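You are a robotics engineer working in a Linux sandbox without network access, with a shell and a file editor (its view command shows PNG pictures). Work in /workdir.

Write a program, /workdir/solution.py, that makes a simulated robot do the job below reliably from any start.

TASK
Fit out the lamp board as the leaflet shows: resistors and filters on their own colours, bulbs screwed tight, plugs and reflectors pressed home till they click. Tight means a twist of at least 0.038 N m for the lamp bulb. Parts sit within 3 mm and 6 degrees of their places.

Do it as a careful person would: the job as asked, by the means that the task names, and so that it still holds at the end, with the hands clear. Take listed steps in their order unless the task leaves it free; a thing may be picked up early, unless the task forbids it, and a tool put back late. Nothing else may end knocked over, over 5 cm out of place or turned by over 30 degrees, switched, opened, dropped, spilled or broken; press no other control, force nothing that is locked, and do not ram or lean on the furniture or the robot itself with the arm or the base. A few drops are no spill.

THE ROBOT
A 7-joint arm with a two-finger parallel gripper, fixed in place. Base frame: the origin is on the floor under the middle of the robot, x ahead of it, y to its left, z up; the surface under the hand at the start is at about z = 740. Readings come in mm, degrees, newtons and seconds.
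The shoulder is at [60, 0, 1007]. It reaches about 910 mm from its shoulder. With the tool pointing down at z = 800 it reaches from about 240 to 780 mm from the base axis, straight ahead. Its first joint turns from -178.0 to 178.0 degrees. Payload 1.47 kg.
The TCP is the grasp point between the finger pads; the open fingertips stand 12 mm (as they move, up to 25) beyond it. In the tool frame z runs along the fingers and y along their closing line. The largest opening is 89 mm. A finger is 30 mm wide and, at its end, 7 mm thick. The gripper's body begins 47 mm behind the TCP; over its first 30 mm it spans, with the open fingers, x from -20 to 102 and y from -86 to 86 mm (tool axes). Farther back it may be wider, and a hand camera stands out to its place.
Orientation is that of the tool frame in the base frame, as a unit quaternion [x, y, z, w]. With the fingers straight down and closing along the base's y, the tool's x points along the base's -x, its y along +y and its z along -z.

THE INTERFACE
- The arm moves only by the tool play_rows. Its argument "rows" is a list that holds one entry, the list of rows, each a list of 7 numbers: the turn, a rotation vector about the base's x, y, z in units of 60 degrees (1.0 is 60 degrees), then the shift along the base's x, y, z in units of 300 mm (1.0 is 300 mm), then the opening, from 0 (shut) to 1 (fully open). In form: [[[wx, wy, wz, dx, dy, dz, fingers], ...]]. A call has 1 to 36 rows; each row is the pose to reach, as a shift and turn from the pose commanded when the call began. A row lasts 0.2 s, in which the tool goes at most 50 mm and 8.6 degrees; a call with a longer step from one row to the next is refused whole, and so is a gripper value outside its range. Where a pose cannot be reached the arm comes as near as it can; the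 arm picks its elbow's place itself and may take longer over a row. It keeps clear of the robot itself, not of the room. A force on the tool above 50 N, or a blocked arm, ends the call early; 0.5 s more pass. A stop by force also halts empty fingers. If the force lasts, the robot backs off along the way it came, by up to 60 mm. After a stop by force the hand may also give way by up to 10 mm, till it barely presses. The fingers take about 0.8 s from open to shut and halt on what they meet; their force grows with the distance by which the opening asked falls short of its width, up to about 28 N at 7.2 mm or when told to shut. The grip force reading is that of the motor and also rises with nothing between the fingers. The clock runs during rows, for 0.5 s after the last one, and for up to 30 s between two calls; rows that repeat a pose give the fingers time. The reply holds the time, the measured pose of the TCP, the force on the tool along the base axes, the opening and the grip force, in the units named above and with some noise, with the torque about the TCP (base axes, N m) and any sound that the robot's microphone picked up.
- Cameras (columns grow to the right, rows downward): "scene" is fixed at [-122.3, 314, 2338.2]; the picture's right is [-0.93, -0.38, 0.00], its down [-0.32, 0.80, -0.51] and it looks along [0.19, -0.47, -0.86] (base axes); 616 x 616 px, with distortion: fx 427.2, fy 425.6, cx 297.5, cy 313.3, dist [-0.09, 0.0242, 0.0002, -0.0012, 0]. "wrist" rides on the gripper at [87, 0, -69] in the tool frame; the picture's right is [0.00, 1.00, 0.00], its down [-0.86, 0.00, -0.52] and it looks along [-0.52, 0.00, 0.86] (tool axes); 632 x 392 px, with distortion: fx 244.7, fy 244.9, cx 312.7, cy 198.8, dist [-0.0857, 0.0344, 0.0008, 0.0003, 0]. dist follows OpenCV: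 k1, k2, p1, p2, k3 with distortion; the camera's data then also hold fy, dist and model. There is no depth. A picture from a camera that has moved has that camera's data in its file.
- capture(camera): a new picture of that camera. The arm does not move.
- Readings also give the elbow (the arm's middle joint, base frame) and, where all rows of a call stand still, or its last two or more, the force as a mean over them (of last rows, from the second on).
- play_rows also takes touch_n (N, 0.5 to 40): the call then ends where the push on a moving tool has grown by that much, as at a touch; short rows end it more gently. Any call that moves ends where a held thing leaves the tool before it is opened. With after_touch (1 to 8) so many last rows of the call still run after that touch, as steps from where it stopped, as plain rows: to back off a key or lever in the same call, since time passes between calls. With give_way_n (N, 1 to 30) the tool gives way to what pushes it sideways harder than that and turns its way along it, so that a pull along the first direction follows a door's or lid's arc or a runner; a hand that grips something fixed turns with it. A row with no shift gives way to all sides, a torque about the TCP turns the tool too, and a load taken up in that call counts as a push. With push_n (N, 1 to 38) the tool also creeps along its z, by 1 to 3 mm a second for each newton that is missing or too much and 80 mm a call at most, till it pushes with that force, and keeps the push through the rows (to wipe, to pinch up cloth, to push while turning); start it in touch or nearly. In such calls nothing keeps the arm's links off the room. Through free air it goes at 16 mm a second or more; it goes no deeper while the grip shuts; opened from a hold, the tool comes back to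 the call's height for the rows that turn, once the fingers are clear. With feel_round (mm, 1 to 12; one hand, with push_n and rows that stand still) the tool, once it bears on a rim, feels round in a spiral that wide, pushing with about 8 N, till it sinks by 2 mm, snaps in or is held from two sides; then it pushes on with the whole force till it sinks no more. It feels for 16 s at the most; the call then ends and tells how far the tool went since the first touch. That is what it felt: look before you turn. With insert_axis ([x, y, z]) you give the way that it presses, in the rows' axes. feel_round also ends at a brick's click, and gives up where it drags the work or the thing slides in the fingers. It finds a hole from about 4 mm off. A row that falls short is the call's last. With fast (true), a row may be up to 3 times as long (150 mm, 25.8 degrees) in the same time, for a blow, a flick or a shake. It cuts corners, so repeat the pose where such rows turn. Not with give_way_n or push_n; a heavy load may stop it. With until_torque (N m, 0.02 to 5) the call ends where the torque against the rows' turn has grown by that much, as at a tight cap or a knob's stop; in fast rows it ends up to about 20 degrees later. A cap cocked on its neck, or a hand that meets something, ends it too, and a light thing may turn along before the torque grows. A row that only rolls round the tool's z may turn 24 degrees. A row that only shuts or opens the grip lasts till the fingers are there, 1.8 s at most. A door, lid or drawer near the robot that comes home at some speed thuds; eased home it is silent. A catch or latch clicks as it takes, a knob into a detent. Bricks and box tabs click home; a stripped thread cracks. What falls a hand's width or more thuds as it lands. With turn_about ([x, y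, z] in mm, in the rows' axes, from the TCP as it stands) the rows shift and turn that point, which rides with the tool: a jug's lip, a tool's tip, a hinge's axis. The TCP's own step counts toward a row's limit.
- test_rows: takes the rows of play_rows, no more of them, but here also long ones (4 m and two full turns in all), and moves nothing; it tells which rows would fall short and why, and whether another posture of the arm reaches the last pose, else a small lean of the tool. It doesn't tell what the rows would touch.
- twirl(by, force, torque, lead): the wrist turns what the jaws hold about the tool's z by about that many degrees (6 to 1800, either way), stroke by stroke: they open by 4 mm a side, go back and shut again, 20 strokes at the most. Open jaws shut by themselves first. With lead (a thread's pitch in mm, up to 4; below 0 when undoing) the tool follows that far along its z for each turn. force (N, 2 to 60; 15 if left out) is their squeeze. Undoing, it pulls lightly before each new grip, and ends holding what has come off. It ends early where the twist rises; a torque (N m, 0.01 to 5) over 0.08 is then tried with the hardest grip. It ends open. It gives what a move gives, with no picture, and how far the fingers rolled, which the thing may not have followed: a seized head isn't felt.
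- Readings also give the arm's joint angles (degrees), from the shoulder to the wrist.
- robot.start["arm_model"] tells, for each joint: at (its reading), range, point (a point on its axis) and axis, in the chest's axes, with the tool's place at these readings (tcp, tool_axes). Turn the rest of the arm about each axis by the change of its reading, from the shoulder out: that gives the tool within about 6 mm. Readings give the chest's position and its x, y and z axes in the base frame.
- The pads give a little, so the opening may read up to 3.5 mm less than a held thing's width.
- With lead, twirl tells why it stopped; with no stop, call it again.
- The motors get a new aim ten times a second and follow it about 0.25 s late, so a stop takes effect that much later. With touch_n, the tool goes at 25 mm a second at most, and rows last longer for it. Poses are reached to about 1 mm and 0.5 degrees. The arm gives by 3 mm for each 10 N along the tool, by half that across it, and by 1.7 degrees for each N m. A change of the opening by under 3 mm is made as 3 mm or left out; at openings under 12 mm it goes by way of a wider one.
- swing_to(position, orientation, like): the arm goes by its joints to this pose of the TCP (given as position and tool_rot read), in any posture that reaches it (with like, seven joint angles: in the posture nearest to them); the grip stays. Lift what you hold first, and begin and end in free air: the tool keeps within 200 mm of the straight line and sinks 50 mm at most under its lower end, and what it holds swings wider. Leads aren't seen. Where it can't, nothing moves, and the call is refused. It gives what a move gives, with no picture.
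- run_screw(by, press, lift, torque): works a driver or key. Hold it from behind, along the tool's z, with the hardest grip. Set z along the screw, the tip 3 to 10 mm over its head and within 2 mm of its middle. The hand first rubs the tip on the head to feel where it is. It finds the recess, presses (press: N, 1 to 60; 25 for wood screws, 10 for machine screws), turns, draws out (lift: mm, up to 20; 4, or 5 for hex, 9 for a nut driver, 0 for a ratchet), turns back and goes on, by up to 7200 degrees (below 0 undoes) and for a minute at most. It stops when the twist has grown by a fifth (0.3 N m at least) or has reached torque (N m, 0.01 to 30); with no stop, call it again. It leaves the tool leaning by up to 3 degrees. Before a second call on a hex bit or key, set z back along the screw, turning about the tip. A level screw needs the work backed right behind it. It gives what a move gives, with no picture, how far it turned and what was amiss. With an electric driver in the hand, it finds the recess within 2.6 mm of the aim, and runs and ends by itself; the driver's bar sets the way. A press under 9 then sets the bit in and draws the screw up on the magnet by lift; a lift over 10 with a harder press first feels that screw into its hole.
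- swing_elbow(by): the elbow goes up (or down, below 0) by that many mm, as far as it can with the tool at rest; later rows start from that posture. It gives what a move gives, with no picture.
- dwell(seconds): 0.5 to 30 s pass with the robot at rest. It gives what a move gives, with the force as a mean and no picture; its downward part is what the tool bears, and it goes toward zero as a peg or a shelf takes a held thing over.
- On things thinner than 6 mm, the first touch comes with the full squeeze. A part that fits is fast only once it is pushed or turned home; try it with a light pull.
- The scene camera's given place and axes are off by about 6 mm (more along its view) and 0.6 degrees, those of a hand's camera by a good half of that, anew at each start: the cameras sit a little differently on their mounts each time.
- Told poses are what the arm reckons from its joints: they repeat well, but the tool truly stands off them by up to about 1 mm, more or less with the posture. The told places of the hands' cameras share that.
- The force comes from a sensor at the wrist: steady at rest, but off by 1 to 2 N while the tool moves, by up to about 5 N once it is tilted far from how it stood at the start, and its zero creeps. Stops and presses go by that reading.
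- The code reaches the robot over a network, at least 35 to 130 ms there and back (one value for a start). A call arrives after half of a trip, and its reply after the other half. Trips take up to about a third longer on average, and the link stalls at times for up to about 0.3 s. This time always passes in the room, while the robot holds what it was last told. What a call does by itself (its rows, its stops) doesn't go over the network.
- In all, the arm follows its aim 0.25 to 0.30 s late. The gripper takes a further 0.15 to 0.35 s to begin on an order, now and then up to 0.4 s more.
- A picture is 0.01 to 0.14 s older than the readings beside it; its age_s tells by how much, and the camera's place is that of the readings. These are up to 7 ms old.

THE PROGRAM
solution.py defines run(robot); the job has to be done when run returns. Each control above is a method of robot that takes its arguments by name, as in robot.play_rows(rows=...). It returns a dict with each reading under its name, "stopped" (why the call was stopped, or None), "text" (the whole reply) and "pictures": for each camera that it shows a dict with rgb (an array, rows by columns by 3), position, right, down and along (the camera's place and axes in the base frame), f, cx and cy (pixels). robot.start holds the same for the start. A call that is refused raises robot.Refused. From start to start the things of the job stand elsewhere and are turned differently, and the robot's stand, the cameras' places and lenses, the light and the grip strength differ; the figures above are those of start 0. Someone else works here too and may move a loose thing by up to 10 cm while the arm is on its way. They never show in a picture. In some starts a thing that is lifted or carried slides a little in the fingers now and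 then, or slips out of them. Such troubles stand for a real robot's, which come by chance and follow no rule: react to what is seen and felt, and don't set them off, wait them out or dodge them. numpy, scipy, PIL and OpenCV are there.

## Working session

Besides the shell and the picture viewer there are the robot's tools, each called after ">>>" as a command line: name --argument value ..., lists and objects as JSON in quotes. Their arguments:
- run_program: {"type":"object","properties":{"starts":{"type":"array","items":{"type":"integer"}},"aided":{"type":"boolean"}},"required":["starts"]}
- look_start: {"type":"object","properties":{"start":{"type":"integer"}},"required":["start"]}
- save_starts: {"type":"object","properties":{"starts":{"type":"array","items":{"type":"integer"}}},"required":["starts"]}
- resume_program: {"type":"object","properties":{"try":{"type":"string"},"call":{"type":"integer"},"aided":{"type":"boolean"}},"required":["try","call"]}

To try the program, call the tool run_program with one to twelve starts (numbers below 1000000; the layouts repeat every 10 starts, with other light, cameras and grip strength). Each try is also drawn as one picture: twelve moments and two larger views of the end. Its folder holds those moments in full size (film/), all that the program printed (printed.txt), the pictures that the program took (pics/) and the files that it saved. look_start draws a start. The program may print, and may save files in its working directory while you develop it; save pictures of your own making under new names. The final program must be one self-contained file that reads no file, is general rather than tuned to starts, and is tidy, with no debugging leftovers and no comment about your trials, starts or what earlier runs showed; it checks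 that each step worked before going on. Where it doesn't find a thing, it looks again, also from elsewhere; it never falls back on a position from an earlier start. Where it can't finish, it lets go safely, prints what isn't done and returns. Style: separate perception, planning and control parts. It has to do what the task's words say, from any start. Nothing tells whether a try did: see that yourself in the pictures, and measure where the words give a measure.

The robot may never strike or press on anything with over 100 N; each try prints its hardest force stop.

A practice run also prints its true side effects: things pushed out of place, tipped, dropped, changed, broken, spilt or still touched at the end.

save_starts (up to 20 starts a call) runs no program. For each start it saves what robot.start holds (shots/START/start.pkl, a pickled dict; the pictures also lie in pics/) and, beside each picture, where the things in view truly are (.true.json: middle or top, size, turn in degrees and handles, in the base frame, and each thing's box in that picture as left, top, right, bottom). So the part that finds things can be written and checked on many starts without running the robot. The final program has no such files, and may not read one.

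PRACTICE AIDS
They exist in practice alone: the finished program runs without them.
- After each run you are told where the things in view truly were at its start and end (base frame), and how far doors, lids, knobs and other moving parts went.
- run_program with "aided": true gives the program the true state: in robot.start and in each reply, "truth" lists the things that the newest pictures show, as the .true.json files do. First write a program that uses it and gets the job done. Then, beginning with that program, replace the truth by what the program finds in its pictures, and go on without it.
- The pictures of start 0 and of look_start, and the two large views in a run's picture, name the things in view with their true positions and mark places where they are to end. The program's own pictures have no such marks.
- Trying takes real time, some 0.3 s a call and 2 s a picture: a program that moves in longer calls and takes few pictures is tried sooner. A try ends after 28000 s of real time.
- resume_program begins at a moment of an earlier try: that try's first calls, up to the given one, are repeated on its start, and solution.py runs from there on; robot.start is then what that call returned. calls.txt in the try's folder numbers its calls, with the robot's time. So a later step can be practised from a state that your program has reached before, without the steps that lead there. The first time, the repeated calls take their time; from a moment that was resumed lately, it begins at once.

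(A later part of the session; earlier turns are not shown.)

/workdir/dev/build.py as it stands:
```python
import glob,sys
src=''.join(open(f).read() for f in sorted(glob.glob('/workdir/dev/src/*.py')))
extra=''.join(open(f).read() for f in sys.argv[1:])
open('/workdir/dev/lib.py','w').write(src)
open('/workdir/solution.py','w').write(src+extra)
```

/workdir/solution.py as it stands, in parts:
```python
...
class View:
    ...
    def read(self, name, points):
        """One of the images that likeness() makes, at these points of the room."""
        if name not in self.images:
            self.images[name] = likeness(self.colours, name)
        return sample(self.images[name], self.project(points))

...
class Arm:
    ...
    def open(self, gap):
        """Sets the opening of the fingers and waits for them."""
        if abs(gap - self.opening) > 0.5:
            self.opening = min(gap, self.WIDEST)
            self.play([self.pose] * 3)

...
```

```bash
cd /workdir/dev/src; cat 34_plan.py
```

```text
# ======================================================================================
# Planning: grasps, pushes, viewpoints and paths
# ======================================================================================

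# The cost of 0, 1, ... mm of room round the fingers; the last entry is that of a collision.
CRAMPED = np.array([7.0, 3.5, 1.8, 0.9, 0.4, 0.15, 0.0, np.inf])
MOST_LEAN = 68.0


@dataclass
class Stance:
    """A pose of the tool, the arm's posture there, and how far the fingers are to be open."""

    pose: np.ndarray
    joints: np.ndarray
    gap: float = 0.0


@dataclass
class Transfer:
    """How a part is taken up and put down."""

    grip: Grip
    pick: Stance
    put: Stance
    goal: np.ndarray        # the part's pose at the end
    cost: float

    @property
    def hold(self):
        """The part's pose in the tool frame."""
        return inverse(self.put.pose) @ self.goal


def lean_of(poses):
    return np.degrees(np.arccos(np.clip(-poses[..., 2, 2], -1, 1)))


def spins(kind, pose):
    """The poses that differ from this one only by a turn that does not show on the part."""
    if kind.round:
        pose = pose @ turn("z", heading(pose[2, :2]) + 90)
    return [pose @ turn("z", spin) for spin in range(0, 360, 15 if kind.round else 180)]


def slanted_grips(part):
    """Grips across a loose part in any level direction. They only serve to fetch it into the open."""
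    corners, grips = apply(part.pose, part.kind.corners), []
    for yaw in range(0, 180, 10):
        along = (corners - part.position) @ turn("z", yaw)[:3, 0]
        place = frame(part.position) @ turn("z", yaw) @ shift((along.min() + along.max()) / 2, 0, 0)
        grips.append(Grip(inverse(part.pose) @ place, (22, 7), round(np.ptp(along)), 16, cost=4.0))
    return grips


def grasps(part, grip, table):
    """Tool poses whose pads close level on a grip, the part's poses in them, and their costs."""
    tools, holds, costs = [], [], []
    reach = finger_reach(grip.least)
    is_upright = part.kind.round and abs(part.pose[2, 2]) > 0.97
    poses = spins(part.kind, part.pose)[:12 if is_upright else 1] if grip in part.kind.grips else [part.pose]
    ahead, depth = np.array(list(itertools.product(range(-21, 22, 3), (3.5, 6.4, 10.0, 14.0, 18.0)))).T
    for pose, side in itertools.product(poses, (-90, 90)):
        across = (pose @ grip.place)[:3, 0]
        if abs(across[2]) > 0.25:
            continue
        pose = nudged(pose, np.r_[0, 0, 0, np.degrees(np.arcsin(across[2])) * unit(np.cross(UP, across))])
        patch, yaw = apply(pose @ grip.place, grip.patch), heading(across) + side
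        for lean in range(-40, 61, 10) if is_upright else range(-45, 66, 5):
            hand = hand_turn(yaw, lean)
            tips = (patch.mean(0) + ahead[:, None] * turn("z", yaw)[:3, 0]
                    + (PAD_HALF_WIDTH * abs(hand[2, 0]) - depth)[:, None] * UP)
            x, _, z = ((patch - tips[:, None]) @ hand[:3, :3]).T
            cover = np.mean(np.clip((PAD_HALF_WIDTH - np.abs(x)) / 2, 0, 1) * np.clip(-z / 2, 0, 1), axis=0)
            cost = 4 * (1 - cover) + 0.04 * np.abs(x.mean(0)) + 0.02 * np.abs(z.mean(0) + 9) + (lean / 60) ** 2
            usable = (cover > 0.25) & (patch[:, 2].mean() - depth > table + 1.4)
            for k in np.flatnonzero(usable & (cover > 0.6 * cover[usable].max(initial=0))):
                tools.append(moved(hand, tips[k] - reach * hand[:3, 2]))
                holds.append(pose)
                costs.append(cost[k] + grip.cost)
    tools = np.reshape(tools, (-1, 4, 4))
    return tools, np.linalg.inv(tools) @ np.reshape(holds, (-1, 4, 4)), np.array(costs)


class Planner:
    def __init__(self, kinematics, scene):
        self.kinematics, self.scene = kinematics, scene
        self.failures = []      # tool poses of grasps and pushes that are not to be repeated

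    def postures(self, poses, relief, costs):
        """Postures for tool poses. Adds to the costs: a little near the joints' ends, all beyond them."""
        joints, open_ = np.zeros((len(poses), 7)), np.flatnonzero(np.isfinite(costs))
        if len(open_):
            joints[open_], reached = self.kinematics.solve(poses[open_])
            reached &= relief.clears_arm(self.kinematics.forward(joints[open_])[1])
            slack = np.minimum(joints - self.kinematics.low, self.kinematics.high - joints)[open_].min(1)
            costs[open_] += np.where(reached, np.clip(1 - slack / 15, 0, 1), np.inf)
        return joints

    def stances(self, poses, grip, relief):
        """For tool poses round a grip: the postures, the best openings of the fingers, and the costs."""
        room, gaps, width = np.full(len(poses), -1), np.zeros(len(poses)), grip.width
        free = np.flatnonzero(relief.room(poses, hand_skin(grip.least)[:1]) >= 0)
        for play in (2, 3, 4, 6):
            wider = np.minimum(relief.room(poses[free], hand_skin(width + 2 * play)), play)
            better = wider > room[free]
            room[free[better]], gaps[free[better]] = wider[better], width + 2 * play
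            free = free[wider == play]
        costs = CRAMPED[room]
        costs[room >= 0] += 2.0 * relief.overhangs(poses[room >= 0], width)
        return self.postures(poses, relief, costs), gaps, costs

    def best_put(self, kind, grip, holds, costs, goals, relief, dearest=np.inf):
        """The cheapest pair of a hold and a goal: the hold's index, the stance, the goal and the cost."""
        ends, end_costs = map(np.array, zip(*((spun, cost) for pose, cost in goals for spun in spins(kind, pose))))
        poses = ends[None] @ np.linalg.inv(holds)[:, None]
        totals = costs[:, None] + end_costs + (lean_of(poses) / 60) ** 2
        which, where = np.nonzero((totals < dearest) & (lean_of(poses) < MOST_LEAN) & (np.abs(poses[..., 2, 1]) < 0.05))
        joints, gaps, put_costs = self.stances(poses[which, where], grip, relief)
        totals = totals[which, where] + put_costs + np.abs(joints[:, 6]) / 400
        if not np.any(totals < dearest):
            return None
        k = totals.argmin()
        return which[k], Stance(poses[which[k], where[k]], joints[k], gaps[k]), ends[where[k]], totals[k]

    def transfer(self, part, goals, grips, dearest=np.inf, ignored=()):
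        """The cheapest way to bring a part to one of the goals, given as (pose, cost), or None."""
        relief, best = Relief(self.scene, part, *ignored), None
        for grip in grips:
            if grip.cost >= dearest or not goals:
                continue
            tools, holds, costs = grasps(part, grip, self.scene.table)
            joints, gaps, pick_costs = self.stances(tools, grip, relief)
            costs = costs + pick_costs + 3.0 * self.has_failed(tools)
            order = np.argsort(costs)
            for chunk in np.split(order, range(50, len(order), 50)):
                put = np.any(costs[chunk] < dearest) and self.best_put(part.kind, grip, holds[chunk], costs[chunk],
                                                                       goals, relief, dearest)
                if put:
                    k, dearest = chunk[put[0]], put[-1]
                    best = Transfer(grip, Stance(tools[k], joints[k], gaps[k]), *put[1:])
        return best

    def has_failed(self, tools):
        """How often a grasp like each of these has gone wrong before."""
        return sum((np.linalg.norm((tools - failure)[:, :3, 3], axis=1) < 14)
                   & (np.abs(tools[:, :3, 1] @ failure[:3, 1]) > 0.97) for failure in self.failures)

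    def lay_bys(self, part):
        """Goals on the bare table before the kit, where the hand has room to lean far over."""
        relief, goals = Relief(self.scene, part), []
        rests = [(frame(rotation=part.pose[:3, :3]), 3.0)]
        if part.kind in (PLUG, BULB) or part.tilt > 120:
            rests.append((turn("x", 90), 0.0))
        lane = line_marks(range(-260, 61, 10), range(-50, 51, 10), (1, 0))[:, :3] + 15 * UP
        for x, y, side in itertools.product((345, 385), (-180, -60, 60, 180), (-1, 1)):
            spot = shift(x, y, self.scene.table) @ turn("z", self.kinematics.azimuth((x, y)) + side * 100)
            if relief.lift(spot[None], lane[lane[:, 0] > -60], 10)[0] > 0:
                continue
            crowded = relief.lift(spot[None], lane, 6)[0] > 0
            for rest, cost in rests:
                rest = turn("z", 180 - heading(rest[:3, 2])) @ rest
                height = -apply(rest, part.kind.corners)[:, 2].min()
                goals.append((spot @ shift(0, 0, height) @ rest,
                              cost + 2.0 * crowded + distance(spot, part.pose) / 500))
        return goals

    def fetch(self, part, dearest=np.inf, ignored=()):
        """The cheapest way to bring a part into the open, or None."""
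        grips = part.kind.grips + (slanted_grips(part) if part.kind in (PLUG, BULB) else [])
        return self.transfer(part, self.lay_bys(part), grips, dearest, ignored)

    def push(self, part):
        """The cost of the best push of a part with shut fingers, and the stances from and to which it goes."""
        small = [other for other in self.scene.parts if other.position[2] < self.scene.table + 20]
        relief, fixed = Relief(self.scene), Relief(self.scene, part, *small)
        corners = apply(part.pose, part.kind.corners)
        foot = np.r_[part.position[:2], self.scene.floor(corners)[:, 2].min()]
        core = (corners - foot) * (0.75, 0.75, 0) + 9 * UP
        openness = cv2.distanceTransform((fixed.layers[0] < foot[2] + 4).astype(np.uint8), cv2.DIST_L2, 5)
        lengths, tries = np.arange(0, 111, 5.0), []
        for way in range(0, 360, 10):
            direction = turn("z", way)[:3, 0]
            track = np.array([frame(foot + length * direction) for length in lengths])
            is_free = np.cumprod((fixed.lift(track, core, 0) <= 0) | (lengths < 10)) & (lengths >= 25)
            gain = 0.2 * np.minimum(sample(openness, Relief.GRID.pixels(track[:, :3, 3])), 45)
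            gain -= 0.015 * lengths + 0.02 * np.maximum(np.hypot(track[:, 0, 3], track[:, 1, 3]), 650)
            for spin, lean in itertools.product(range(0, 360, 90), (-25, 0, 25)) if is_free.any() else ():
                hand = hand_turn(way + spin, lean)
                pads = apply(hand, np.vstack(finger_pieces(0)[:2]))
                back = ((foot - corners) @ direction).max() + (pads[pads[:, 2] < pads[:, 2].min() + 25] @ direction).max()
                start = moved(hand, foot - (back + 4) * direction + (3 - pads[:, 2].min()) * UP)
                poses = np.array([moved(start, (length + 4) * direction) for length in lengths])
                room = np.minimum.accumulate(np.minimum(fixed.room(poses, hand_skin(0)),
                                                        relief.room(start[None], hand_skin(0))))
                costs = np.where(is_free, CRAMPED[room] - gain + (lean / 40) ** 2, np.inf)
                tries.append((start, poses[costs.argmin()], costs.min()))
        if not tries:
            return np.inf, None, None
        starts, ends, costs = map(np.array, zip(*tries))
        first, last = self.postures(starts, relief, costs), self.postures(ends, fixed, costs)
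        costs += 100 * (np.abs(first - last).max(1) > 90) + 3.0 * self.has_failed(starts)
        k = costs.argmin()
        return costs[k], Stance(starts[k], first[k]), Stance(ends[k], last[k])

    def stance_over(self, part, tip_height, gap, joints):
        """The upright stance, square to a part, with the fingertips at a height on its axis."""
        relief, turns = Relief(self.scene, part), range(0, 360, 30 if part.kind.round else 90)
        centre = frame(apply(part.pose, tip_height * UP) + finger_reach(gap) * UP)
        poses = np.array([centre @ hand_turn(heading(part.pose[:3, 0]) + yaw) for yaw in turns])
        costs = CRAMPED[relief.room(poses, hand_skin(gap))] + [yaw % 180 / 90 * (not part.kind.round) for yaw in turns]
        postures = self.postures(poses, relief, costs)
        k = np.argmin(costs + np.abs(postures[:, 6] - joints[6] / 3) / 200)
        return Stance(poses[k], postures[k], gap) if np.isfinite(costs[k]) else None

    def viewpoints(self, spots, others, joints, reach, count=2):
        """Stances from which the camera sees the spots well, from different sides."""
        relief, middle, tries = Relief(self.scene), spots.mean(0), []
        azimuth = self.kinematics.azimuth(middle)
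        for tilt, side in [(0, 0)] + list(itertools.product((18, 32), range(0, 360, 45))):
            way = (turn("z", azimuth + side) @ turn("y", tilt))[:3, 2]
            hidden = 1 - in_sight(middle + reach * way, spots, others).mean()
            for yaw, lean in itertools.product(range(-150, 151, 30), (-10, 5, 20, 35)):
                camera = moved(hand_turn(azimuth + yaw, lean) @ frame(rotation=CAMERA_MOUNT[:3, :3]), middle + reach * way)
                right, down, along = -way @ camera[:3, :3]
                if abs(right) < 0.45 * along and -0.45 * along < down < 0.05 * along:
                    cost = 4 * hidden + (tilt / 35) ** 2 + np.hypot(right, down + 0.15)
                    tries.append((camera @ inverse(CAMERA_MOUNT), way, yaw, cost))
        poses, ways, yaws, costs = map(np.array, zip(*tries))
        costs[relief.lift(poses, whole_skin(89), 15) > 0] = np.inf
        costs += 2.0 * relief.overhangs(poses, 89)
        postures, chosen = self.postures(poses, relief, costs), []
        while len(chosen) < count and np.isfinite(costs).any():
            k = np.argmin(costs + np.abs(postures - joints).max(1) / 200)
            chosen.append(Stance(poses[k], postures[k]))
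            joints = postures[k]
            costs += 4 * np.clip(1 - np.degrees(np.arccos(np.clip(ways @ ways[k], -1, 1))) / 36, 0, 1)
            costs += 4 * np.clip(1 - np.abs(wrap(yaws - yaws[k])) / (300 / count), 0, 1)
            costs[k] = np.inf
        return chosen

    def path(self, start, end, relief, points, least_height):
        """Tool poses that take these points of the hand up from one stance, across, and down to another."""
        count = int(max(distance(start.pose, end.pose) / 25, np.abs(end.joints - start.joints).max() / 6)) + 1
        shares = np.linspace(0, 1, count + 1)[:, None]
        postures = start.joints + shares * (end.joints - start.joints)
        line = start.pose[:3, 3] + shares * (end.pose[:3, 3] - start.pose[:3, 3])
        inwards = np.sin(np.pi * shares) * unit(((480, 0, 0) - line.mean(0)) * (1, 1, 0))
        tries = []
        for bend in (0, 60, 130):
            poses = self.kinematics.forward(postures)[0]
            poses[:, :3, 3] = line + bend * inwards
            poses[0], poses[-1] = start.pose, end.pose
            lowest = relief.locate(poses, points)[1].min(1)
            heights = poses[:, 2, 3] + np.maximum(relief.lift(poses, points, 14) + 6, least_height - lowest).clip(0)
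            apart = np.abs(np.arange(count + 1) - np.arange(count + 1)[:, None])
            poses[:, 2, 3] = (heights - 12 * np.maximum(apart - 1, 0)).max(1)
            missed = ~self.kinematics.solve(poses, postures)[1]
            tries.append((200 * missed.mean() + 100 * relief.overhangs(poses, 50).mean()
                          + poses[:, 2, 3].max() + 0.5 * bend, poses))
        poses = list(min(tries, key=lambda attempt: attempt[0])[1])
        return poses[:1] + poses + poses[-1:] + [end.pose]
```

```bash
cd /workdir/dev && python build.py log.py && python -c "import ast;ast.parse(open('/workdir/solution.py').read())"
```

```text
(no output)
```

>>> run_program --starts '[1,2,5]' --aided true

```text
start 1: the program ran to its end; ended at 2907 s after 1412 calls; force stops 1, the hardest at 50 N; side effects: none; picture: runs/015_start1/film.png
truly, at the start (base frame, mm): lamp board middle [589.0, -57.0, 762.0], turned -89.0 degrees; red filter middle [620.0, 141.0, 769.0], turned -90.0 degrees; green filter middle [620.0, 285.0, 769.0], turned -90.0 degrees; blue filter middle [620.0, 213.0, 769.0], turned -90.0 degrees; link plug middle [482.0, -285.0, 748.0], turned -99.0 degrees; red resistor plug middle [713.0, -329.0, 748.0], turned -118.0 degrees; lamp bulb middle [496.0, 366.0, 748.0], turned 149.0 degrees; reflector tube middle [705.0, 285.0, 785.0], turned -90.0 degrees; link plug middle [480.0, -221.0, 748.0], turned 120.0 degrees; green resistor plug middle [730.0, -379.0, 748.0], turned 176.0 degrees; lamp bulb middle [623.0, 380.0, 748.0], turned 109.0 degrees; reflector tube middle [705.0, 213.0, 785.0], turned -90.0 degrees; link plug middle [619.0, -410.0, 748.0], turned -102.0 degrees; blue resistor plug middle [524.0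, -406.0, 748.0], turned 173.0 degrees; lamp bulb middle [587.0, 94.0, 748.0], turned -2.0 degrees; reflector tube middle [705.0, 141.0, 785.0], turned -90.0 degrees
truly, at the end (base frame, mm): lamp board middle [590.0, -58.0, 762.0], turned -89.0 degrees; red filter middle [645.0, 18.0, 828.0], turned -89.0 degrees; green filter middle [646.0, -57.0, 830.0], turned -44.0 degrees; blue filter middle [646.0, -132.0, 829.0], turned 179.0 degrees; link plug middle [523.0, -59.0, 777.0], turned 91.0 degrees; red resistor plug middle [571.0, 17.0, 777.0], turned 91.0 degrees; reflector tube middle [647.0, -132.0, 798.0], turned -29.0 degrees; link plug middle [522.0, 16.0, 777.0], turned 91.0 degrees; green resistor plug middle [572.0, -58.0, 777.0], turned 91.0 degrees; reflector tube middle [646.0, -57.0, 798.0], turned -12.0 degrees; link plug middle [525.0, -134.0, 777.0], turned -89.0 degrees; blue resistor plug middle [573.0, -133.0, 777.0], turned -89.0 degrees; reflector tube middle [645.0, 18.0, 798.0], turned 149.0 degrees; blue t-shirt middle [788.0, 436.0, 775.0], its own corners (two of the hem, then the upper outer ends) [[708.0, 441.0, 742.0], [784.0, 459.0, 741.0], [805.0, 338.0, 741.0], [728.0, 509.0, 743.0]], the middle of its top edge [881.0, 383.0, 742.0], 17% lying open; bulb rack middle [625.0, 213.0, 749.0], turned -90.0 degrees; lamp board leaflet middle [872.0, 59.0, 873.0], turned -86.0 degrees
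easured one
ex [1854s #857] red plug [ 600. -280.  770.] t90 m0.69 true[ 27.1 -11.9   1.2] t90 GONE 14
ex [1867s #862] red plug [ 621. -282.  770.] t90 m0.79 true[0.9 1.4 1.2] t90  14
  pick c2.5 w34 L0>-0 p6/6 to[ 385. -180.  748.] gap 34.0
ex [1910s #881] red plug [ 385. -181.  748.] t90 m0.78 true[0.1 2.3 0.2] t90  14
  pick c4.2 w34 L-25>65 p6/6 to[571.  15. 790.] gap 34.0
  held true[ 0.2  0.2 -0.4] t0 0.5 -1.3 p-7.2 
  top5.6   snap@14N   DONE red resistor [1989s #927]
ex [2001s #932] green plug [ 737. -381.  748.] t90 m0.73 true[0.  2.  0.2] t90  14
  pick c3.2 w34 L-20>-20 p6/6 to[ 385. -180.  748.] gap 34.0
ex [2059s #954] green plug [ 385. -182.  748.] t90 m0.79 true[-0.4  2.   0.2] t90  14
  pick c6.9 w34 L60>-30 p6/2 to[572. -60. 790.] gap 34.0
  held true[-0.3 -0.3 -1. ] t0 1.5 -2.2 p-6.5 
  top5.2    STOP play_rows stopped in row 4: the force on the tool passed its limit at 50 N (the readings are from after the stop); the commanded pose is now the measured one [2140s #998] [571.2, -58.7, 819.9] [2.4, 19.7, -9.4, 117.9, 4.8, 42.1, -10.4]
  snap@14N   DONE green resistor [2142s #999]
ex [2157s #1005] black plug [ 484. -230.  748.] t90 m0.56 true[-0.5  3.   0.2] t90  14
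  pick c4.5 w38 L0>-0 p3/6 to[ 385. -180.  748.] gap 38.1
ex [2197s #1024] black plug [ 386. -181.  748.] t90 m0.71 true[0.1 2.2 0.2] t90  14
  pick c5.1 w34 L40>-50 p6/3 to[523.  15. 790.] gap 34.0
  held true[ 0.3 -1.7 -0.3] t3 1.4 1.4 1.0 1.2 1.3 1.0 1.0 1.2 1.3 1.0 1.0 1.0 0.9 1.2 0.9 1.2 0.8 -0.7 p-6.1 
  top6.0   snap@23N   DONE link of the red lamp [2379s #1145]
ex [2392s #1150] black plug [ 483. -279.  748.] t90 m0.50 true[-0.3  0.8  0.2] t90  14
  pick c2.9 w38 L-5>-5 p6/6 to[ 385. -180.  748.] gap 38.1
ex [2440s #1170] black plug [ 386. -183.  748.] t90 m0.71 true[0.8 2.6 0.2] t90  14
  pick c5.1 w34 L40>-50 p6/3 to[524. -60. 790.] gap 34.0
  held true[ 0.7  0.4 -1.3] t0 1.4 -0.8 p-6.1 
  top5.3   snap@16N   DONE link of the green lamp [2529s #1215]
ex [2542s #1220] black plug [ 620. -405.  748.] t90 m0.41 true[0.4 1.3 0.2] t90  14
  pick c4.3 w34 L-15>-15 p4/6 to[ 385. -180.  748.] gap 34.0
ex [2593s #1242] black plug [ 385. -181.  748.] t90 m0.73 true[-0.2  1.8  0.2] t90  14
  pick c5.1 w34 L-25>65 p6/3 to[ 525. -135.  790.] gap 34.0
  held true[-0.8  0.8 -0.3] t0 1.0 -1.5 p-7.4 
  top5.1   snap@17N   DONE link of the blue lamp [2682s #1292]
SEARCH [2710s #1311] 14 []
SEARCH [2806s #1361] 14 []
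SEARCH [2904s #1411] 14 []
Not done: red filter
END [2907s #1412] cpu 103

start 2: the program ran to its end; ended at 2043 s after 940 calls; force stops 1, the hardest at 50 N; side effects: none; picture: runs/015_start2/film.png
truly, at the start (base frame, mm): lamp board middle [575.0, 44.0, 762.0], turned -85.0 degrees; red filter middle [620.0, 241.0, 769.0], turned -90.0 degrees; green filter middle [620.0, 385.0, 769.0], turned -90.0 degrees; blue filter middle [620.0, 313.0, 769.0], turned -90.0 degrees; link plug middle [529.0, -310.0, 748.0], turned -170.0 degrees; red resistor plug middle [645.0, -197.0, 768.0], turned -90.0 degrees; lamp bulb middle [492.0, 438.0, 748.0], turned -172.0 degrees; reflector tube middle [705.0, 385.0, 785.0], turned -90.0 degrees; link plug middle [555.0, -197.0, 768.0], turned -90.0 degrees; green resistor plug middle [722.0, -185.0, 748.0], turned -10.0 degrees; lamp bulb middle [548.0, 460.0, 748.0], turned 73.0 degrees; reflector tube middle [705.0, 313.0, 785.0], turned -90.0 degrees; link plug middle [555.0, -257.0, 768.0], turned -90.0 degrees; blue resistor plug middle [585.0, -309.0, 748.0], turned 75.0 degrees; lamp bulb middle [788.0, 348.0, 748.0], turned 139.0 degrees; reflector tube middle [705.0, 241.0, 785.0], turned -90.0 degrees
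truly, at the end (base frame, mm): lamp board middle [576.0, 44.0, 762.0], turned -85.0 degrees; red filter middle [625.0, 123.0, 828.0], turned -10.0 degrees; green filter middle [632.0, 48.0, 829.0], turned 6.0 degrees; blue filter middle [639.0, -26.0, 828.0], turned 124.0 degrees; link plug middle [517.0, -37.0, 777.0], turned -85.0 degrees; red resistor plug middle [551.0, 117.0, 777.0], turned -85.0 degrees; reflector tube middle [638.0, -26.0, 798.0], turned 80.0 degrees; link plug middle [510.0, 38.0, 777.0], turned -85.0 degrees; green resistor plug middle [558.0, 42.0, 777.0], turned 95.0 degrees; reflector tube middle [625.0, 123.0, 798.0], turned 126.0 degrees; link plug middle [503.0, 112.0, 777.0], turned -85.0 degrees; blue resistor plug middle [564.0, -33.0, 777.0], turned -85.0 degrees; reflector tube middle [632.0, 49.0, 798.0], turned 171.0 degrees; plug rack middle [600.0, -198.0, 751.0], turned -90.0 degrees; lamp board leaflet middle [881.0, 65.0, 873.0], turned -91.0 degrees; bulb rack middle [625.0, 313.0, 749.0], turned -90.0 degrees
lter [621. 384. 773.] t0 m0.93 true[-0.5  0.9 -0.7] t0  
  pick c1.4 w44 L0>-0 p6/6 to[632.  48. 832.] gap 44.1
  held true[-0.1  0.3 -0.2] t0 -4.7 p-4.6 
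  top-0.1   DONE green filter [1271s #524]
ex [1284s #530] red plug [ 645. -198.  774.] t0 m0.82 true[-0.   1.2  0. ] t0  
  pick c1.7 w16 L0>0 p6/6 to[552. 116. 790.] gap 16.1
  held true[ 0.5 -0.1 -0.5] t0 0.0 -1.7 p-7.6 
  top5.5   snap@19N   DONE red resistor [1371s #582]
ex [1384s #587] blue plug [ 583. -317.  748.] t90 m0.69 true[ 0.7  1.8 -0.2] t90  
  pick c3.9 w34 L-5>-5 p2/6 to[ 385. -180.  748.] gap 33.9
ex [1420s #604] blue plug [ 386. -180.  748.] t90 m0.80 true[ 0.2  0.7 -0.2] t90  
  pick c4.2 w34 L-25>65 p6/6 to[565. -34. 790.] gap 33.9
  held true[ 0.3 -0.3 -1. ] t1 0.8 -2.2 p-7.5 
  top5.4    STOP play_rows stopped in row 4: the force on the tool passed its limit at 50 N (the readings are from after the stop); the commanded pose is now the measured one [1504s #656] [564.1, -33.4, 820.6] [-8.3, 17.8, 4.7, 120.5, -2.4, 40.8, -7.3]
  snap@23N   DONE blue resistor [1506s #657]
ex [1520s #663] green plug [ 716. -185.  748.] t90 m0.69 true[-0.2  1.1 -0.2] t90  
  pick c2.6 w34 L0>-0 p6/6 to[ 385. -180.  748.] gap 33.9
ex [1564s #683] green plug [ 385. -181.  748.] t90 m0.80 true[ 0.4  0.8 -0.2] t90  
  pick c4.5 w34 L-35>55 p6/6 to[ 645. -258.  780.] gap 33.9
1.9 -8.5 p-8.3 
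ex [1613s #711] green plug [ 644. -259.  774.] t0 m0.80 true[0.3 1.2 0. ] t0  
  pick c1.7 w16 L0>0 p6/6 to[558.  42. 790.] gap 16.1
  held true[ 0.3 -0.4  0.1] t1 -0.1 -2.2 p-8.1 
  top5.2   snap@15N   DONE green resistor [1696s #759]
ex [1708s #764] black plug [ 555. -198.  774.] t0 m0.78 true[0.  0.2 0. ] t0  
  pick c1.7 w16 L0>-0 p6/6 to[510.  37. 790.] gap 16.1
  held true[-0.6 -0.1 -0.2] t0 0.4 -2.0 p-7.7 
  top5.4   snap@17N   DONE link of the green lamp [1793s #814]
ex [1806s #819] black plug [ 555. -258.  774.] t0 m0.72 true[ 0.3 -0.1  0. ] t0  
  pick c1.7 w16 L0>0 p6/6 to[504. 112. 790.] gap 16.1
  held true[-0.7 -0.2  0.3] t0 0.0 -2.0 p-7.9 
  top5.4   snap@21N   DONE link of the red lamp [1890s #866]
ex [1903s #871] black plug [ 533. -309.  748.] t90 m0.53 true[-0.3 -0.3 -0.2] t90  
  pick c3.8 w38 L0>0 p6/6 to[ 385. -180.  748.] gap 38.1
ex [1948s #890] black plug [ 385. -181.  748.] t90 m0.70 true[ 0.4  1.3 -0.2] t90  
  pick c5.3 w34 L40>-50 p6/3 to[517. -38. 790.] gap 33.9
  held true[-0.2 -0.5 -0.6] t1 1.2 -2.2 p-6.4 
  top6.0   snap@16N   DONE link of the blue lamp [2042s #939]
END [2043s #940] cpu 64

start 5: the program ran to its end; ended at 2207 s after 970 calls; force stops 0; side effects: none; picture: runs/015_start5/film.png
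truly, at the start (base frame, mm): lamp board middle [642.0, -99.0, 762.0], turned 88.0 degrees; red filter middle [620.0, 91.0, 769.0], turned -90.0 degrees; green filter middle [620.0, 235.0, 769.0], turned -90.0 degrees; blue filter middle [620.0, 163.0, 769.0], turned -90.0 degrees; link plug middle [487.0, -279.0, 748.0], turned -79.0 degrees; red resistor plug middle [696.0, -441.0, 748.0], turned 124.0 degrees; lamp bulb middle [492.0, 267.0, 748.0], turned 48.0 degrees; reflector tube middle [705.0, 235.0, 785.0], turned -90.0 degrees; link plug middle [556.0, -318.0, 768.0], turned -102.0 degrees; green resistor plug middle [720.0, -318.0, 748.0], turned 88.0 degrees; lamp bulb middle [543.0, 290.0, 748.0], turned 178.0 degrees; reflector tube middle [705.0, 163.0, 785.0], turned -90.0 degrees; link plug middle [560.0, -444.0, 748.0], turned 131.0 degrees; blue resistor plug middle [656.0, -278.0, 768.0], turned -102.0 degrees; lamp bulb middle [772.0, 155.0, 748.0], turned -111.0 degrees; reflector tube middle [705.0, 91.0, 785.0], turned -90.0 degrees
truly, at the end (base frame, mm): lamp board middle [640.0, -99.0, 762.0], turned 88.0 degrees; red filter middle [582.0, -172.0, 829.0], turned 178.0 degrees; green filter middle [584.0, -97.0, 828.0], turned -63.0 degrees; blue filter middle [586.0, -23.0, 830.0], turned -106.0 degrees; link plug middle [705.0, -102.0, 777.0], turned 88.0 degrees; red resistor plug middle [655.0, -175.0, 777.0], turned -92.0 degrees; reflector tube middle [584.0, -98.0, 798.0], turned 117.0 degrees; link plug middle [708.0, -27.0, 777.0], turned -92.0 degrees; green resistor plug middle [657.0, -100.0, 777.0], turned 88.0 degrees; reflector tube middle [581.0, -172.0, 798.0], turned -31.0 degrees; link plug middle [703.0,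 -177.0, 777.0], turned 88.0 degrees; blue resistor plug middle [660.0, -25.0, 777.0], turned -92.0 degrees; reflector tube middle [586.0, -23.0, 798.0], turned -2.0 degrees; lamp board leaflet middle [874.0, -136.0, 873.0], turned -87.0 degrees; plug rack middle [600.0, -327.0, 751.0], turned -102.0 degrees; bulb rack middle [625.0, 163.0, 749.0], turned -90.0 degrees
 -3.8 p-3.9 
  top1.2   DONE blue filter [1262s #480]
ex [1275s #486] green filter [620. 234. 773.] t0 m0.93 true[ 0.4  0.6 -1. ] t0  
  pick c1.4 w44 L-10>-10 p6/6 to[583. -98. 832.] gap 44.0
  held true[ 1.2  1.2 -0.2] t0 -2.5 p-5.5 
  top-1.3   DONE green filter [1336s #516]
ex [1350s #522] blue plug [ 656. -279.  775.] t0 m0.77 true[ 0.3  1.  -0.3] t0  
  pick c1.7 w16 L0>0 p6/6 to[660. -25. 790.] gap 15.9
  held true[0.1 0.5 0.1] t0 -0.0 -3.1 p-7.7 
  top5.8   snap@20N   DONE blue resistor [1436s #570]
ex [1447s #575] green plug [ 719. -326.  748.] t90 m0.73 true[ 0.7  1.5 -0.5] t90  
  pick c4.5 w38 L-10>-10 p6/6 to[345. -60. 748.] gap 38.1
ex [1503s #596] green plug [343. -59. 748.] t90 m0.72 true[ 0.2  0.3 -0.5] t90  
  pick c4.4 w34 L-30>60 p6/6 to[ 630. -396.  780.] gap 34.0
1.2 -9.4 p-9.3 
ex [1557s #624] green plug [ 631. -396.  775.] t0 m0.80 true[ 1.2  1.3 -0.3] t0  
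  pick c1.7 w16 L0>0 p6/6 to[ 657. -101.  790.] gap 15.9
  held true[ 0.5  0.3 -2.7] t1 2.2 0.1 p-5.8 
  top5.6   snap@21N   DONE green resistor [1646s #676]
ex [1659s #681] red plug [ 699. -448.  748.] t90 m0.77 true[ 0.6  1.6 -0.5] t90  
  pick c3.1 w34 L-20>-20 p6/6 to[ 385. -180.  748.] gap 34.0
ex [1704s #701] red plug [ 384. -180.  748.] t90 m0.79 true[ 1.2  1.1 -0.5] t90  
  pick c4.5 w34 L45>-45 p6/6 to[ 655. -175.  790.] gap 34.0
  held true[-0.7 -0.3 -2.2] t0 1.1 -1.5 p-6.9 
  top5.5   snap@22N   DONE red resistor [1804s #757]
ex [1819s #763] black plug [ 485. -272.  748.] t90 m0.56 true[ 0.7 -0.3 -0.5] t90  
  pick c3.6 w38 L-5>-5 p3/6 to[ 385. -180.  748.] gap 38.1
ex [1861s #782] black plug [ 383. -181.  748.] t90 m0.72 true[ 0.7  0.8 -0.5] t90  
  pick c5.1 w34 L40>-50 p6/3 to[ 705. -103.  790.] gap 34.0
  held true[-0.3  0.  -2.6] t0 1.6 -0.6 p-6.0 
  top6.2   snap@24N   DONE link of the green lamp [1962s #838]
ex [1976s #844] black plug [ 555. -318.  775.] t0 m0.85 true[ 0.9  0.3 -0.3] t0  
  pick c1.7 w16 L0>-0 p6/6 to[707. -27. 790.] gap 15.9
  held true[ 0.1 -0.1 -0.9] t0 -0.0 -1.8 p-7.6 
  top5.8   snap@15N   DONE link of the blue lamp [2067s #896]
ex [2082s #901] black plug [ 564. -450.  748.] t90 m0.66 true[ 0.5  1.1 -0.5] t90  
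  pick c3.6 w38 L-5>-5 p4/6 to[ 385. -180.  748.] gap 38.1
ex [2119s #920] black plug [ 385. -181.  748.] t90 m0.71 true[ 1.5  1.3 -0.5] t90  
  pick c6.1 w34 L-35>55 p6/2 to[ 702. -177.  790.] gap 34.0
  held true[-0.3  0.2 -1.7] t0 1.5 -0.8 p-6.1 
  top6.2   snap@16N   DONE link of the red lamp [2205s #969]
END [2206s #970] cpu 71
```

```bash
cd /workdir; head -c 7000 runs/015_start1/printed.txt; ls runs/015_start1 | head -60
```

```text
stock [61s #27] table 739.8 15 [1.  0.9 4.9]
ex [87s #32] white bulb [582.  92. 748.] t90 m0.74 true[0.4 1.6 0.2] t90  
  pick c4.1 w38 L-5>-5 p3/6 to[385.  60. 748.] gap 38.4
ex [129s #49] white bulb [395.  59. 748.] t90 m0.76 true[0.2 1.  0.2] t90  
  pick c4.2 w16 L40>-50 p6/6 to[646. -58. 802.] gap 15.6
  held true[-0.4  0.9  1.9] t0 -1.4 -6.2 p-6.3 
  twirl 720.0 False  twirl 350.0 True  top-0.4   DONE bulb of the green lamp [301s #102]
ex [327s #113] white bulb [501. 362. 748.] t90 m0.85 true[-0.8  1.5  0.2] t90  
  pick c4.1 w16 L40>-50 p6/6 to[644.  17. 802.] gap 15.6
  held true[0.1 0.3 0.1] t0 0.4 -4.4 p-4.3 
  twirl 720.0 False  twirl 353.0 True  top-0.4   DONE bulb of the red lamp [502s #164]
ex [527s #175] white bulb [626. 374. 748.] t90 m0.82 true[-0.8  1.6  0.2] t90  
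  pick c1.1 w16 L-5>-5 p6/6 to[385. 180. 748.] gap 15.6
ex [570s #196] white bulb [398. 183. 748.] t90 m0.77 true[-0.8  0.8  0.2] t90  
  pick c4.1 w16 L40>-50 p6/6 to[ 647. -133.  802.] gap 15.6
  held true[-0.8  1.1  1. ] t1 -1.3 -6.1 p-6.1 
  twirl 720.0 False  twirl 329.0 True  top-0.5   DONE bulb of the blue lamp [736s #246]
ex [760s #257] white reflector [706. 139. 785.] t0 m0.70 true[-0.6  1.8  0.2] t0  
  pick c0.1 w44 L0>-0 p6/6 to[645.  16. 800.] gap 43.5
  held true[1.6 0.8 0.4] t0 -2.9 p-10.0 
  top1.1   snap@20N   DONE reflector of the red lamp [850s #305]
ex [863s #311] white reflector [705. 212. 785.] t0 m0.70 true[-0.4  1.3  0.2] t0  
  pick c0.1 w44 L0>0 p6/6 to[ 647. -134.  800.]   MOVED white reflector   TROUBLE [872s #317] the white reflector has moved
ex [900s #329] white reflector [705. 284. 785.] t0 m0.71 true[-0.3  1.3  0.2] t0  
  pick c0.2 w44 L-10>-10 p6/6 to[ 647. -133.  800.] gap 43.5
  held true[-0.7  0.8 -0.2] t0 -5.8 p-10.5 
  top1.2   snap@15N   DONE reflector of the blue lamp [986s #375]
ex [1000s #381] white reflector [676. 156. 785.] t0 m0.73 true[-0.6  1.8  0.2] t0  
  pick c0.1 w44 L0>0 p6/6 to[646. -58. 800.] gap 44.0
  held true[-1.2  0.5  0.4] t0 -9.9 p-9.9 
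  top1.2   snap@16N   DONE reflector of the green lamp [1067s #417]
ex [1081s #423] red filter [620. 139. 772.] t0 m0.92 true[-0.3  1.6 -0.3] t0  
  pick c1.4 w44 L0>-0 p6/6 to[645.  16. 832.] gap 44.0
  held true[-0.6  0.3  0.1] t0 -1.1 p-1.4 -5.8 p-5.8 
  TROUBLE [1150s #461] the red filter does not stand in its place
ex [1176s #473] blue filter [620. 211. 772.] t0 m0.86 true[-0.1  1.6 -0.3] t0  
  pick c1.4 w44 L0>0 p6/6 to[ 647. -134.  832.] gap 43.5
  held true[1.  0.5 0.1] t0 -1.0 p-1.3 -0.7 -2.5 p-3.5 -1.1 p-1.5 0.4 0.3 0.2 0.1 -1.7 p-2.0 -4.5 p-5.3 
  top-0.4   DONE blue filter [1311s #565]
ex [1326s #571] green filter [621. 283. 772.] t0 m0.91 true[-0.6  1.7 -0.3] t0  
  pick c1.4 w44 L0>0 p6/6 to[646. -59. 832.] gap 43.5
  held true[-1.3  0.1 -0.2] t0 -1.9 p-1.7 -0.2 -0.9 p-0.7 -4.1 p-4.1 
  top0.6   DONE green filter [1420s #630]
ex [1433s #636] red filter [645.  16. 832.] t0 m0.92 true[ 0.2  1.6 -0.5] t0 GONE 14
SEARCH [1460s #654] 14 [('black plug', array([ 484., -280.,  748.])), ('black plug', array([ 485., -229.,  748.]))]
SEARCH [1556s #704] 14 [('black plug', array([ 484., -280.,  748.])), ('black plug', array([ 485., -229.,  748.]))]
SEARCH [1648s #754] 14 [('black plug', array([ 484., -280.,  748.])), ('black plug', array([ 485., -229.,  748.]))]
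ex [1663s #759] blue plug [ 530. -409.  748.] t90 m0.63 true[0.4 2.1 0.2] t90  14
  pick c3.1 w38 L-5>-5 p6/6 to[ 385. -180.  748.] gap 38.1
ex [1702s #777] blue plug [ 387. -182.  748.] t90 m0.75 true[-0.4  2.2  0.2] t90  14
  pick c4.2 w34 L-25>65 p6/6 to[ 573. -135.  790.] gap 34.0
  held true[-0.7  1.3 -0.8] t1 1.5 -1.2 p-6.2 
  top5.4   snap@22N   DONE blue resistor [1793s #829]
ex [1805s #834] red plug [ 716. -325.  748.] t90 m0.69 true[-0.1  1.3  0.2] t90  14
  pick c7.0 w47s L-10>-10 p3/6 to[ 385. -180.  748.] gap 46.8
   STOP play_rows stopped in row 12: the held thing left the tool; the commanded pose is now the measured one [1820s #844] [604.6, -276.7, 814.5] [-6.9, 38.4, -25.5, 93.1, 22.7, 51.6, 74.8]
  TROUBLE [1823s #844] stopped in row 12: the held thing left the tool; the commanded pose is now the measured one
ex [1854s #857] red plug [ 600. -280.  770.] t90 m0.69 true[ 27.1 -11.9   1.2] t90 GONE 14
ex [1867s #862] red plug [ 621. -282.  770.] t90 m0.79 true[0.9 1.4 1.2] t90  14
  pick c2.5 w34 L0>-0 p6/6 to[ 385. -180.  748.] gap 34.0
ex [1910s #881] red plug [ 385. -181.  748.] t90 m0.78 true[0.1 2.3 0.2] t90  14
  pick c4.2 w34 L-25>65 p6/6 to[571.  15. 790.] gap 34.0
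  held true[ 0.2  0.2 -0.4] t0 0.5 -1.3 p-7.2 
  top5.6   snap@14N   DONE red resistor [1989s #927]
ex [2001s #932] green plug [ 737. -381.  748.] t90 m0.73 true[0.  2.  0.2] t90  14
  pick c3.2 w34 L-20>-20 p6/6 to[ 385. -180.  748.] gap 34.0
ex [2059s #954] green plug [ 385. -182.  748.] t90 m0.79 true[-0.4  2.   0.2] t90  14
  pick c6.9 w34 L60>-30 p6/2 to[572. -60. 790.] gap 34.0
  held true[-0.3 -0.3 -1. ] t0 1.5 -2.2 p-6.5 
  top5.2    STOP play_rows stopped in row 4: the force on the tool passed its limit at 50 N (the readings are from after the stop); the commanded pose is now the measured one [2140s #998] [571.2, -58.7, 819.9] [2.4, 19.7, -9.4, 117.9, 4.8, 42.1, -10.4]
  snap@14N   DONE green resistor [2142s #999]
ex [2157s #1005] black plug [ 484. -230.  748.] t90 m0.56 true[-0.5  3.   0.2] t90  14
  pick c4.5 w38 L0>-0 p3/6 to[ 385. -180.  748.] gap 38.1
ex [2197s #1024] black plug [ 386. -181.  748.] t90 m0.71 true[0.1 2.2 0.2] t90  14
  pick c5.1 w34 L40>-50 p6/3 to[523.  15. 790.] gap 34.0
  held true[ 0.3 -1.7 -0.3] t3 1.4 1.4 1.0 1.2 1.3 1.0 1.0 1.2 1.3 1.0 1.0 1.0 0.9 1.2 0.9 1.2 0.8 -0.7 p-6.1 
  top6.0   snap@23N   DONE link of the red lamp [2379s #1145]
ex [2392s #1150] black plug [ 483. -279.  748.] t90 m0.50 true[-0.3  0.8  0.2] t90  14
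  pick c2.9 w38 L-5>-5 p6/6 to[ 385. -180.  748.] gap 38.1
ex [2440s #1170] black plug [ 386. -183.  748.] t90 m0.71 true[0.8 2.6 0.2] t90  14
  pick c5.1 w34 L40>-50 p6/3 to[524. -60. 790.] gap 34.0
  held true[ 0.7  0.4 -1.3] t0 1.4 -0.8 p-6.1 
  top5.3   snap@16N   DONE link of the green lamp [2529s #1215]
ex [2542s #1220] black plug [ 620. -405.  748.] t90 m0.41 true[0.4 1.3 0.2] t90  14
  pick c4.3 w34 L-15>-15 p4/6 to[ 385. -180.  748.] gap 34.0
ex [2593s #1242] black plug [ 385. -181.  748.] t90 m0.73 true[-0.2  1.8  0.2] t90  14
  pick c5.1 w34 L-25>65 p6/3 to[ 525. -135.  790.] gap 34.0
  held true[-0.8  0.8 -0.3] t0 1.0 -1.5 p-7.4 
  top5.1   snap@17N   DONE link of the blue lamp [2682s #1292]
SEARCH [2710s #1311] 14 []
SEARCH [2806s #1361] 14 []
SEARCH [2904s #1411] 14 []
Not done: red filter
END [2907s #1412] cpu 103
calls.txt
d0032_ex.pkl
d0049_ex.pkl
d0113_ex.pkl
d0175_ex.pkl
d0196_ex.pkl
d0257_ex.pkl
d0311_ex.pkl
d0329_ex.pkl
d0381_ex.pkl
d0423_ex.pkl
d0473_ex.pkl
d0571_ex.pkl
d0636_ex.pkl
d0674_ex.pkl
d0676_ex.pkl
d0678_ex.pkl
d0680_ex.pkl
d0682_ex.pkl
d0685_ex.pkl
d0687_ex.pkl
d0689_ex.pkl
d0691_ex.pkl
d0693_ex.pkl
d0696_ex.pkl
d0698_ex.pkl
d0700_ex.pkl
d0702_ex.pkl
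d0704_ex.pkl
d0724_ex.pkl
d0726_ex.pkl
d0728_ex.pkl
d0730_ex.pkl
d0732_ex.pkl
d0735_ex.pkl
d0737_ex.pkl
d0739_ex.pkl
d0741_ex.pkl
d0743_ex.pkl
d0746_ex.pkl
d0748_ex.pkl
d0750_ex.pkl
d0752_ex.pkl
d0754_ex.pkl
d0759_ex.pkl
d0777_ex.pkl
d0834_ex.pkl
d0857_ex.pkl
d0862_ex.pkl
d0881_ex.pkl
d0932_ex.pkl
d0954_ex.pkl
d1005_ex.pkl
d1024_ex.pkl
d1150_ex.pkl
d1170_ex.pkl
d1220_ex.pkl
d1242_ex.pkl
d1331_ex.pkl
d1333_ex.pkl
```

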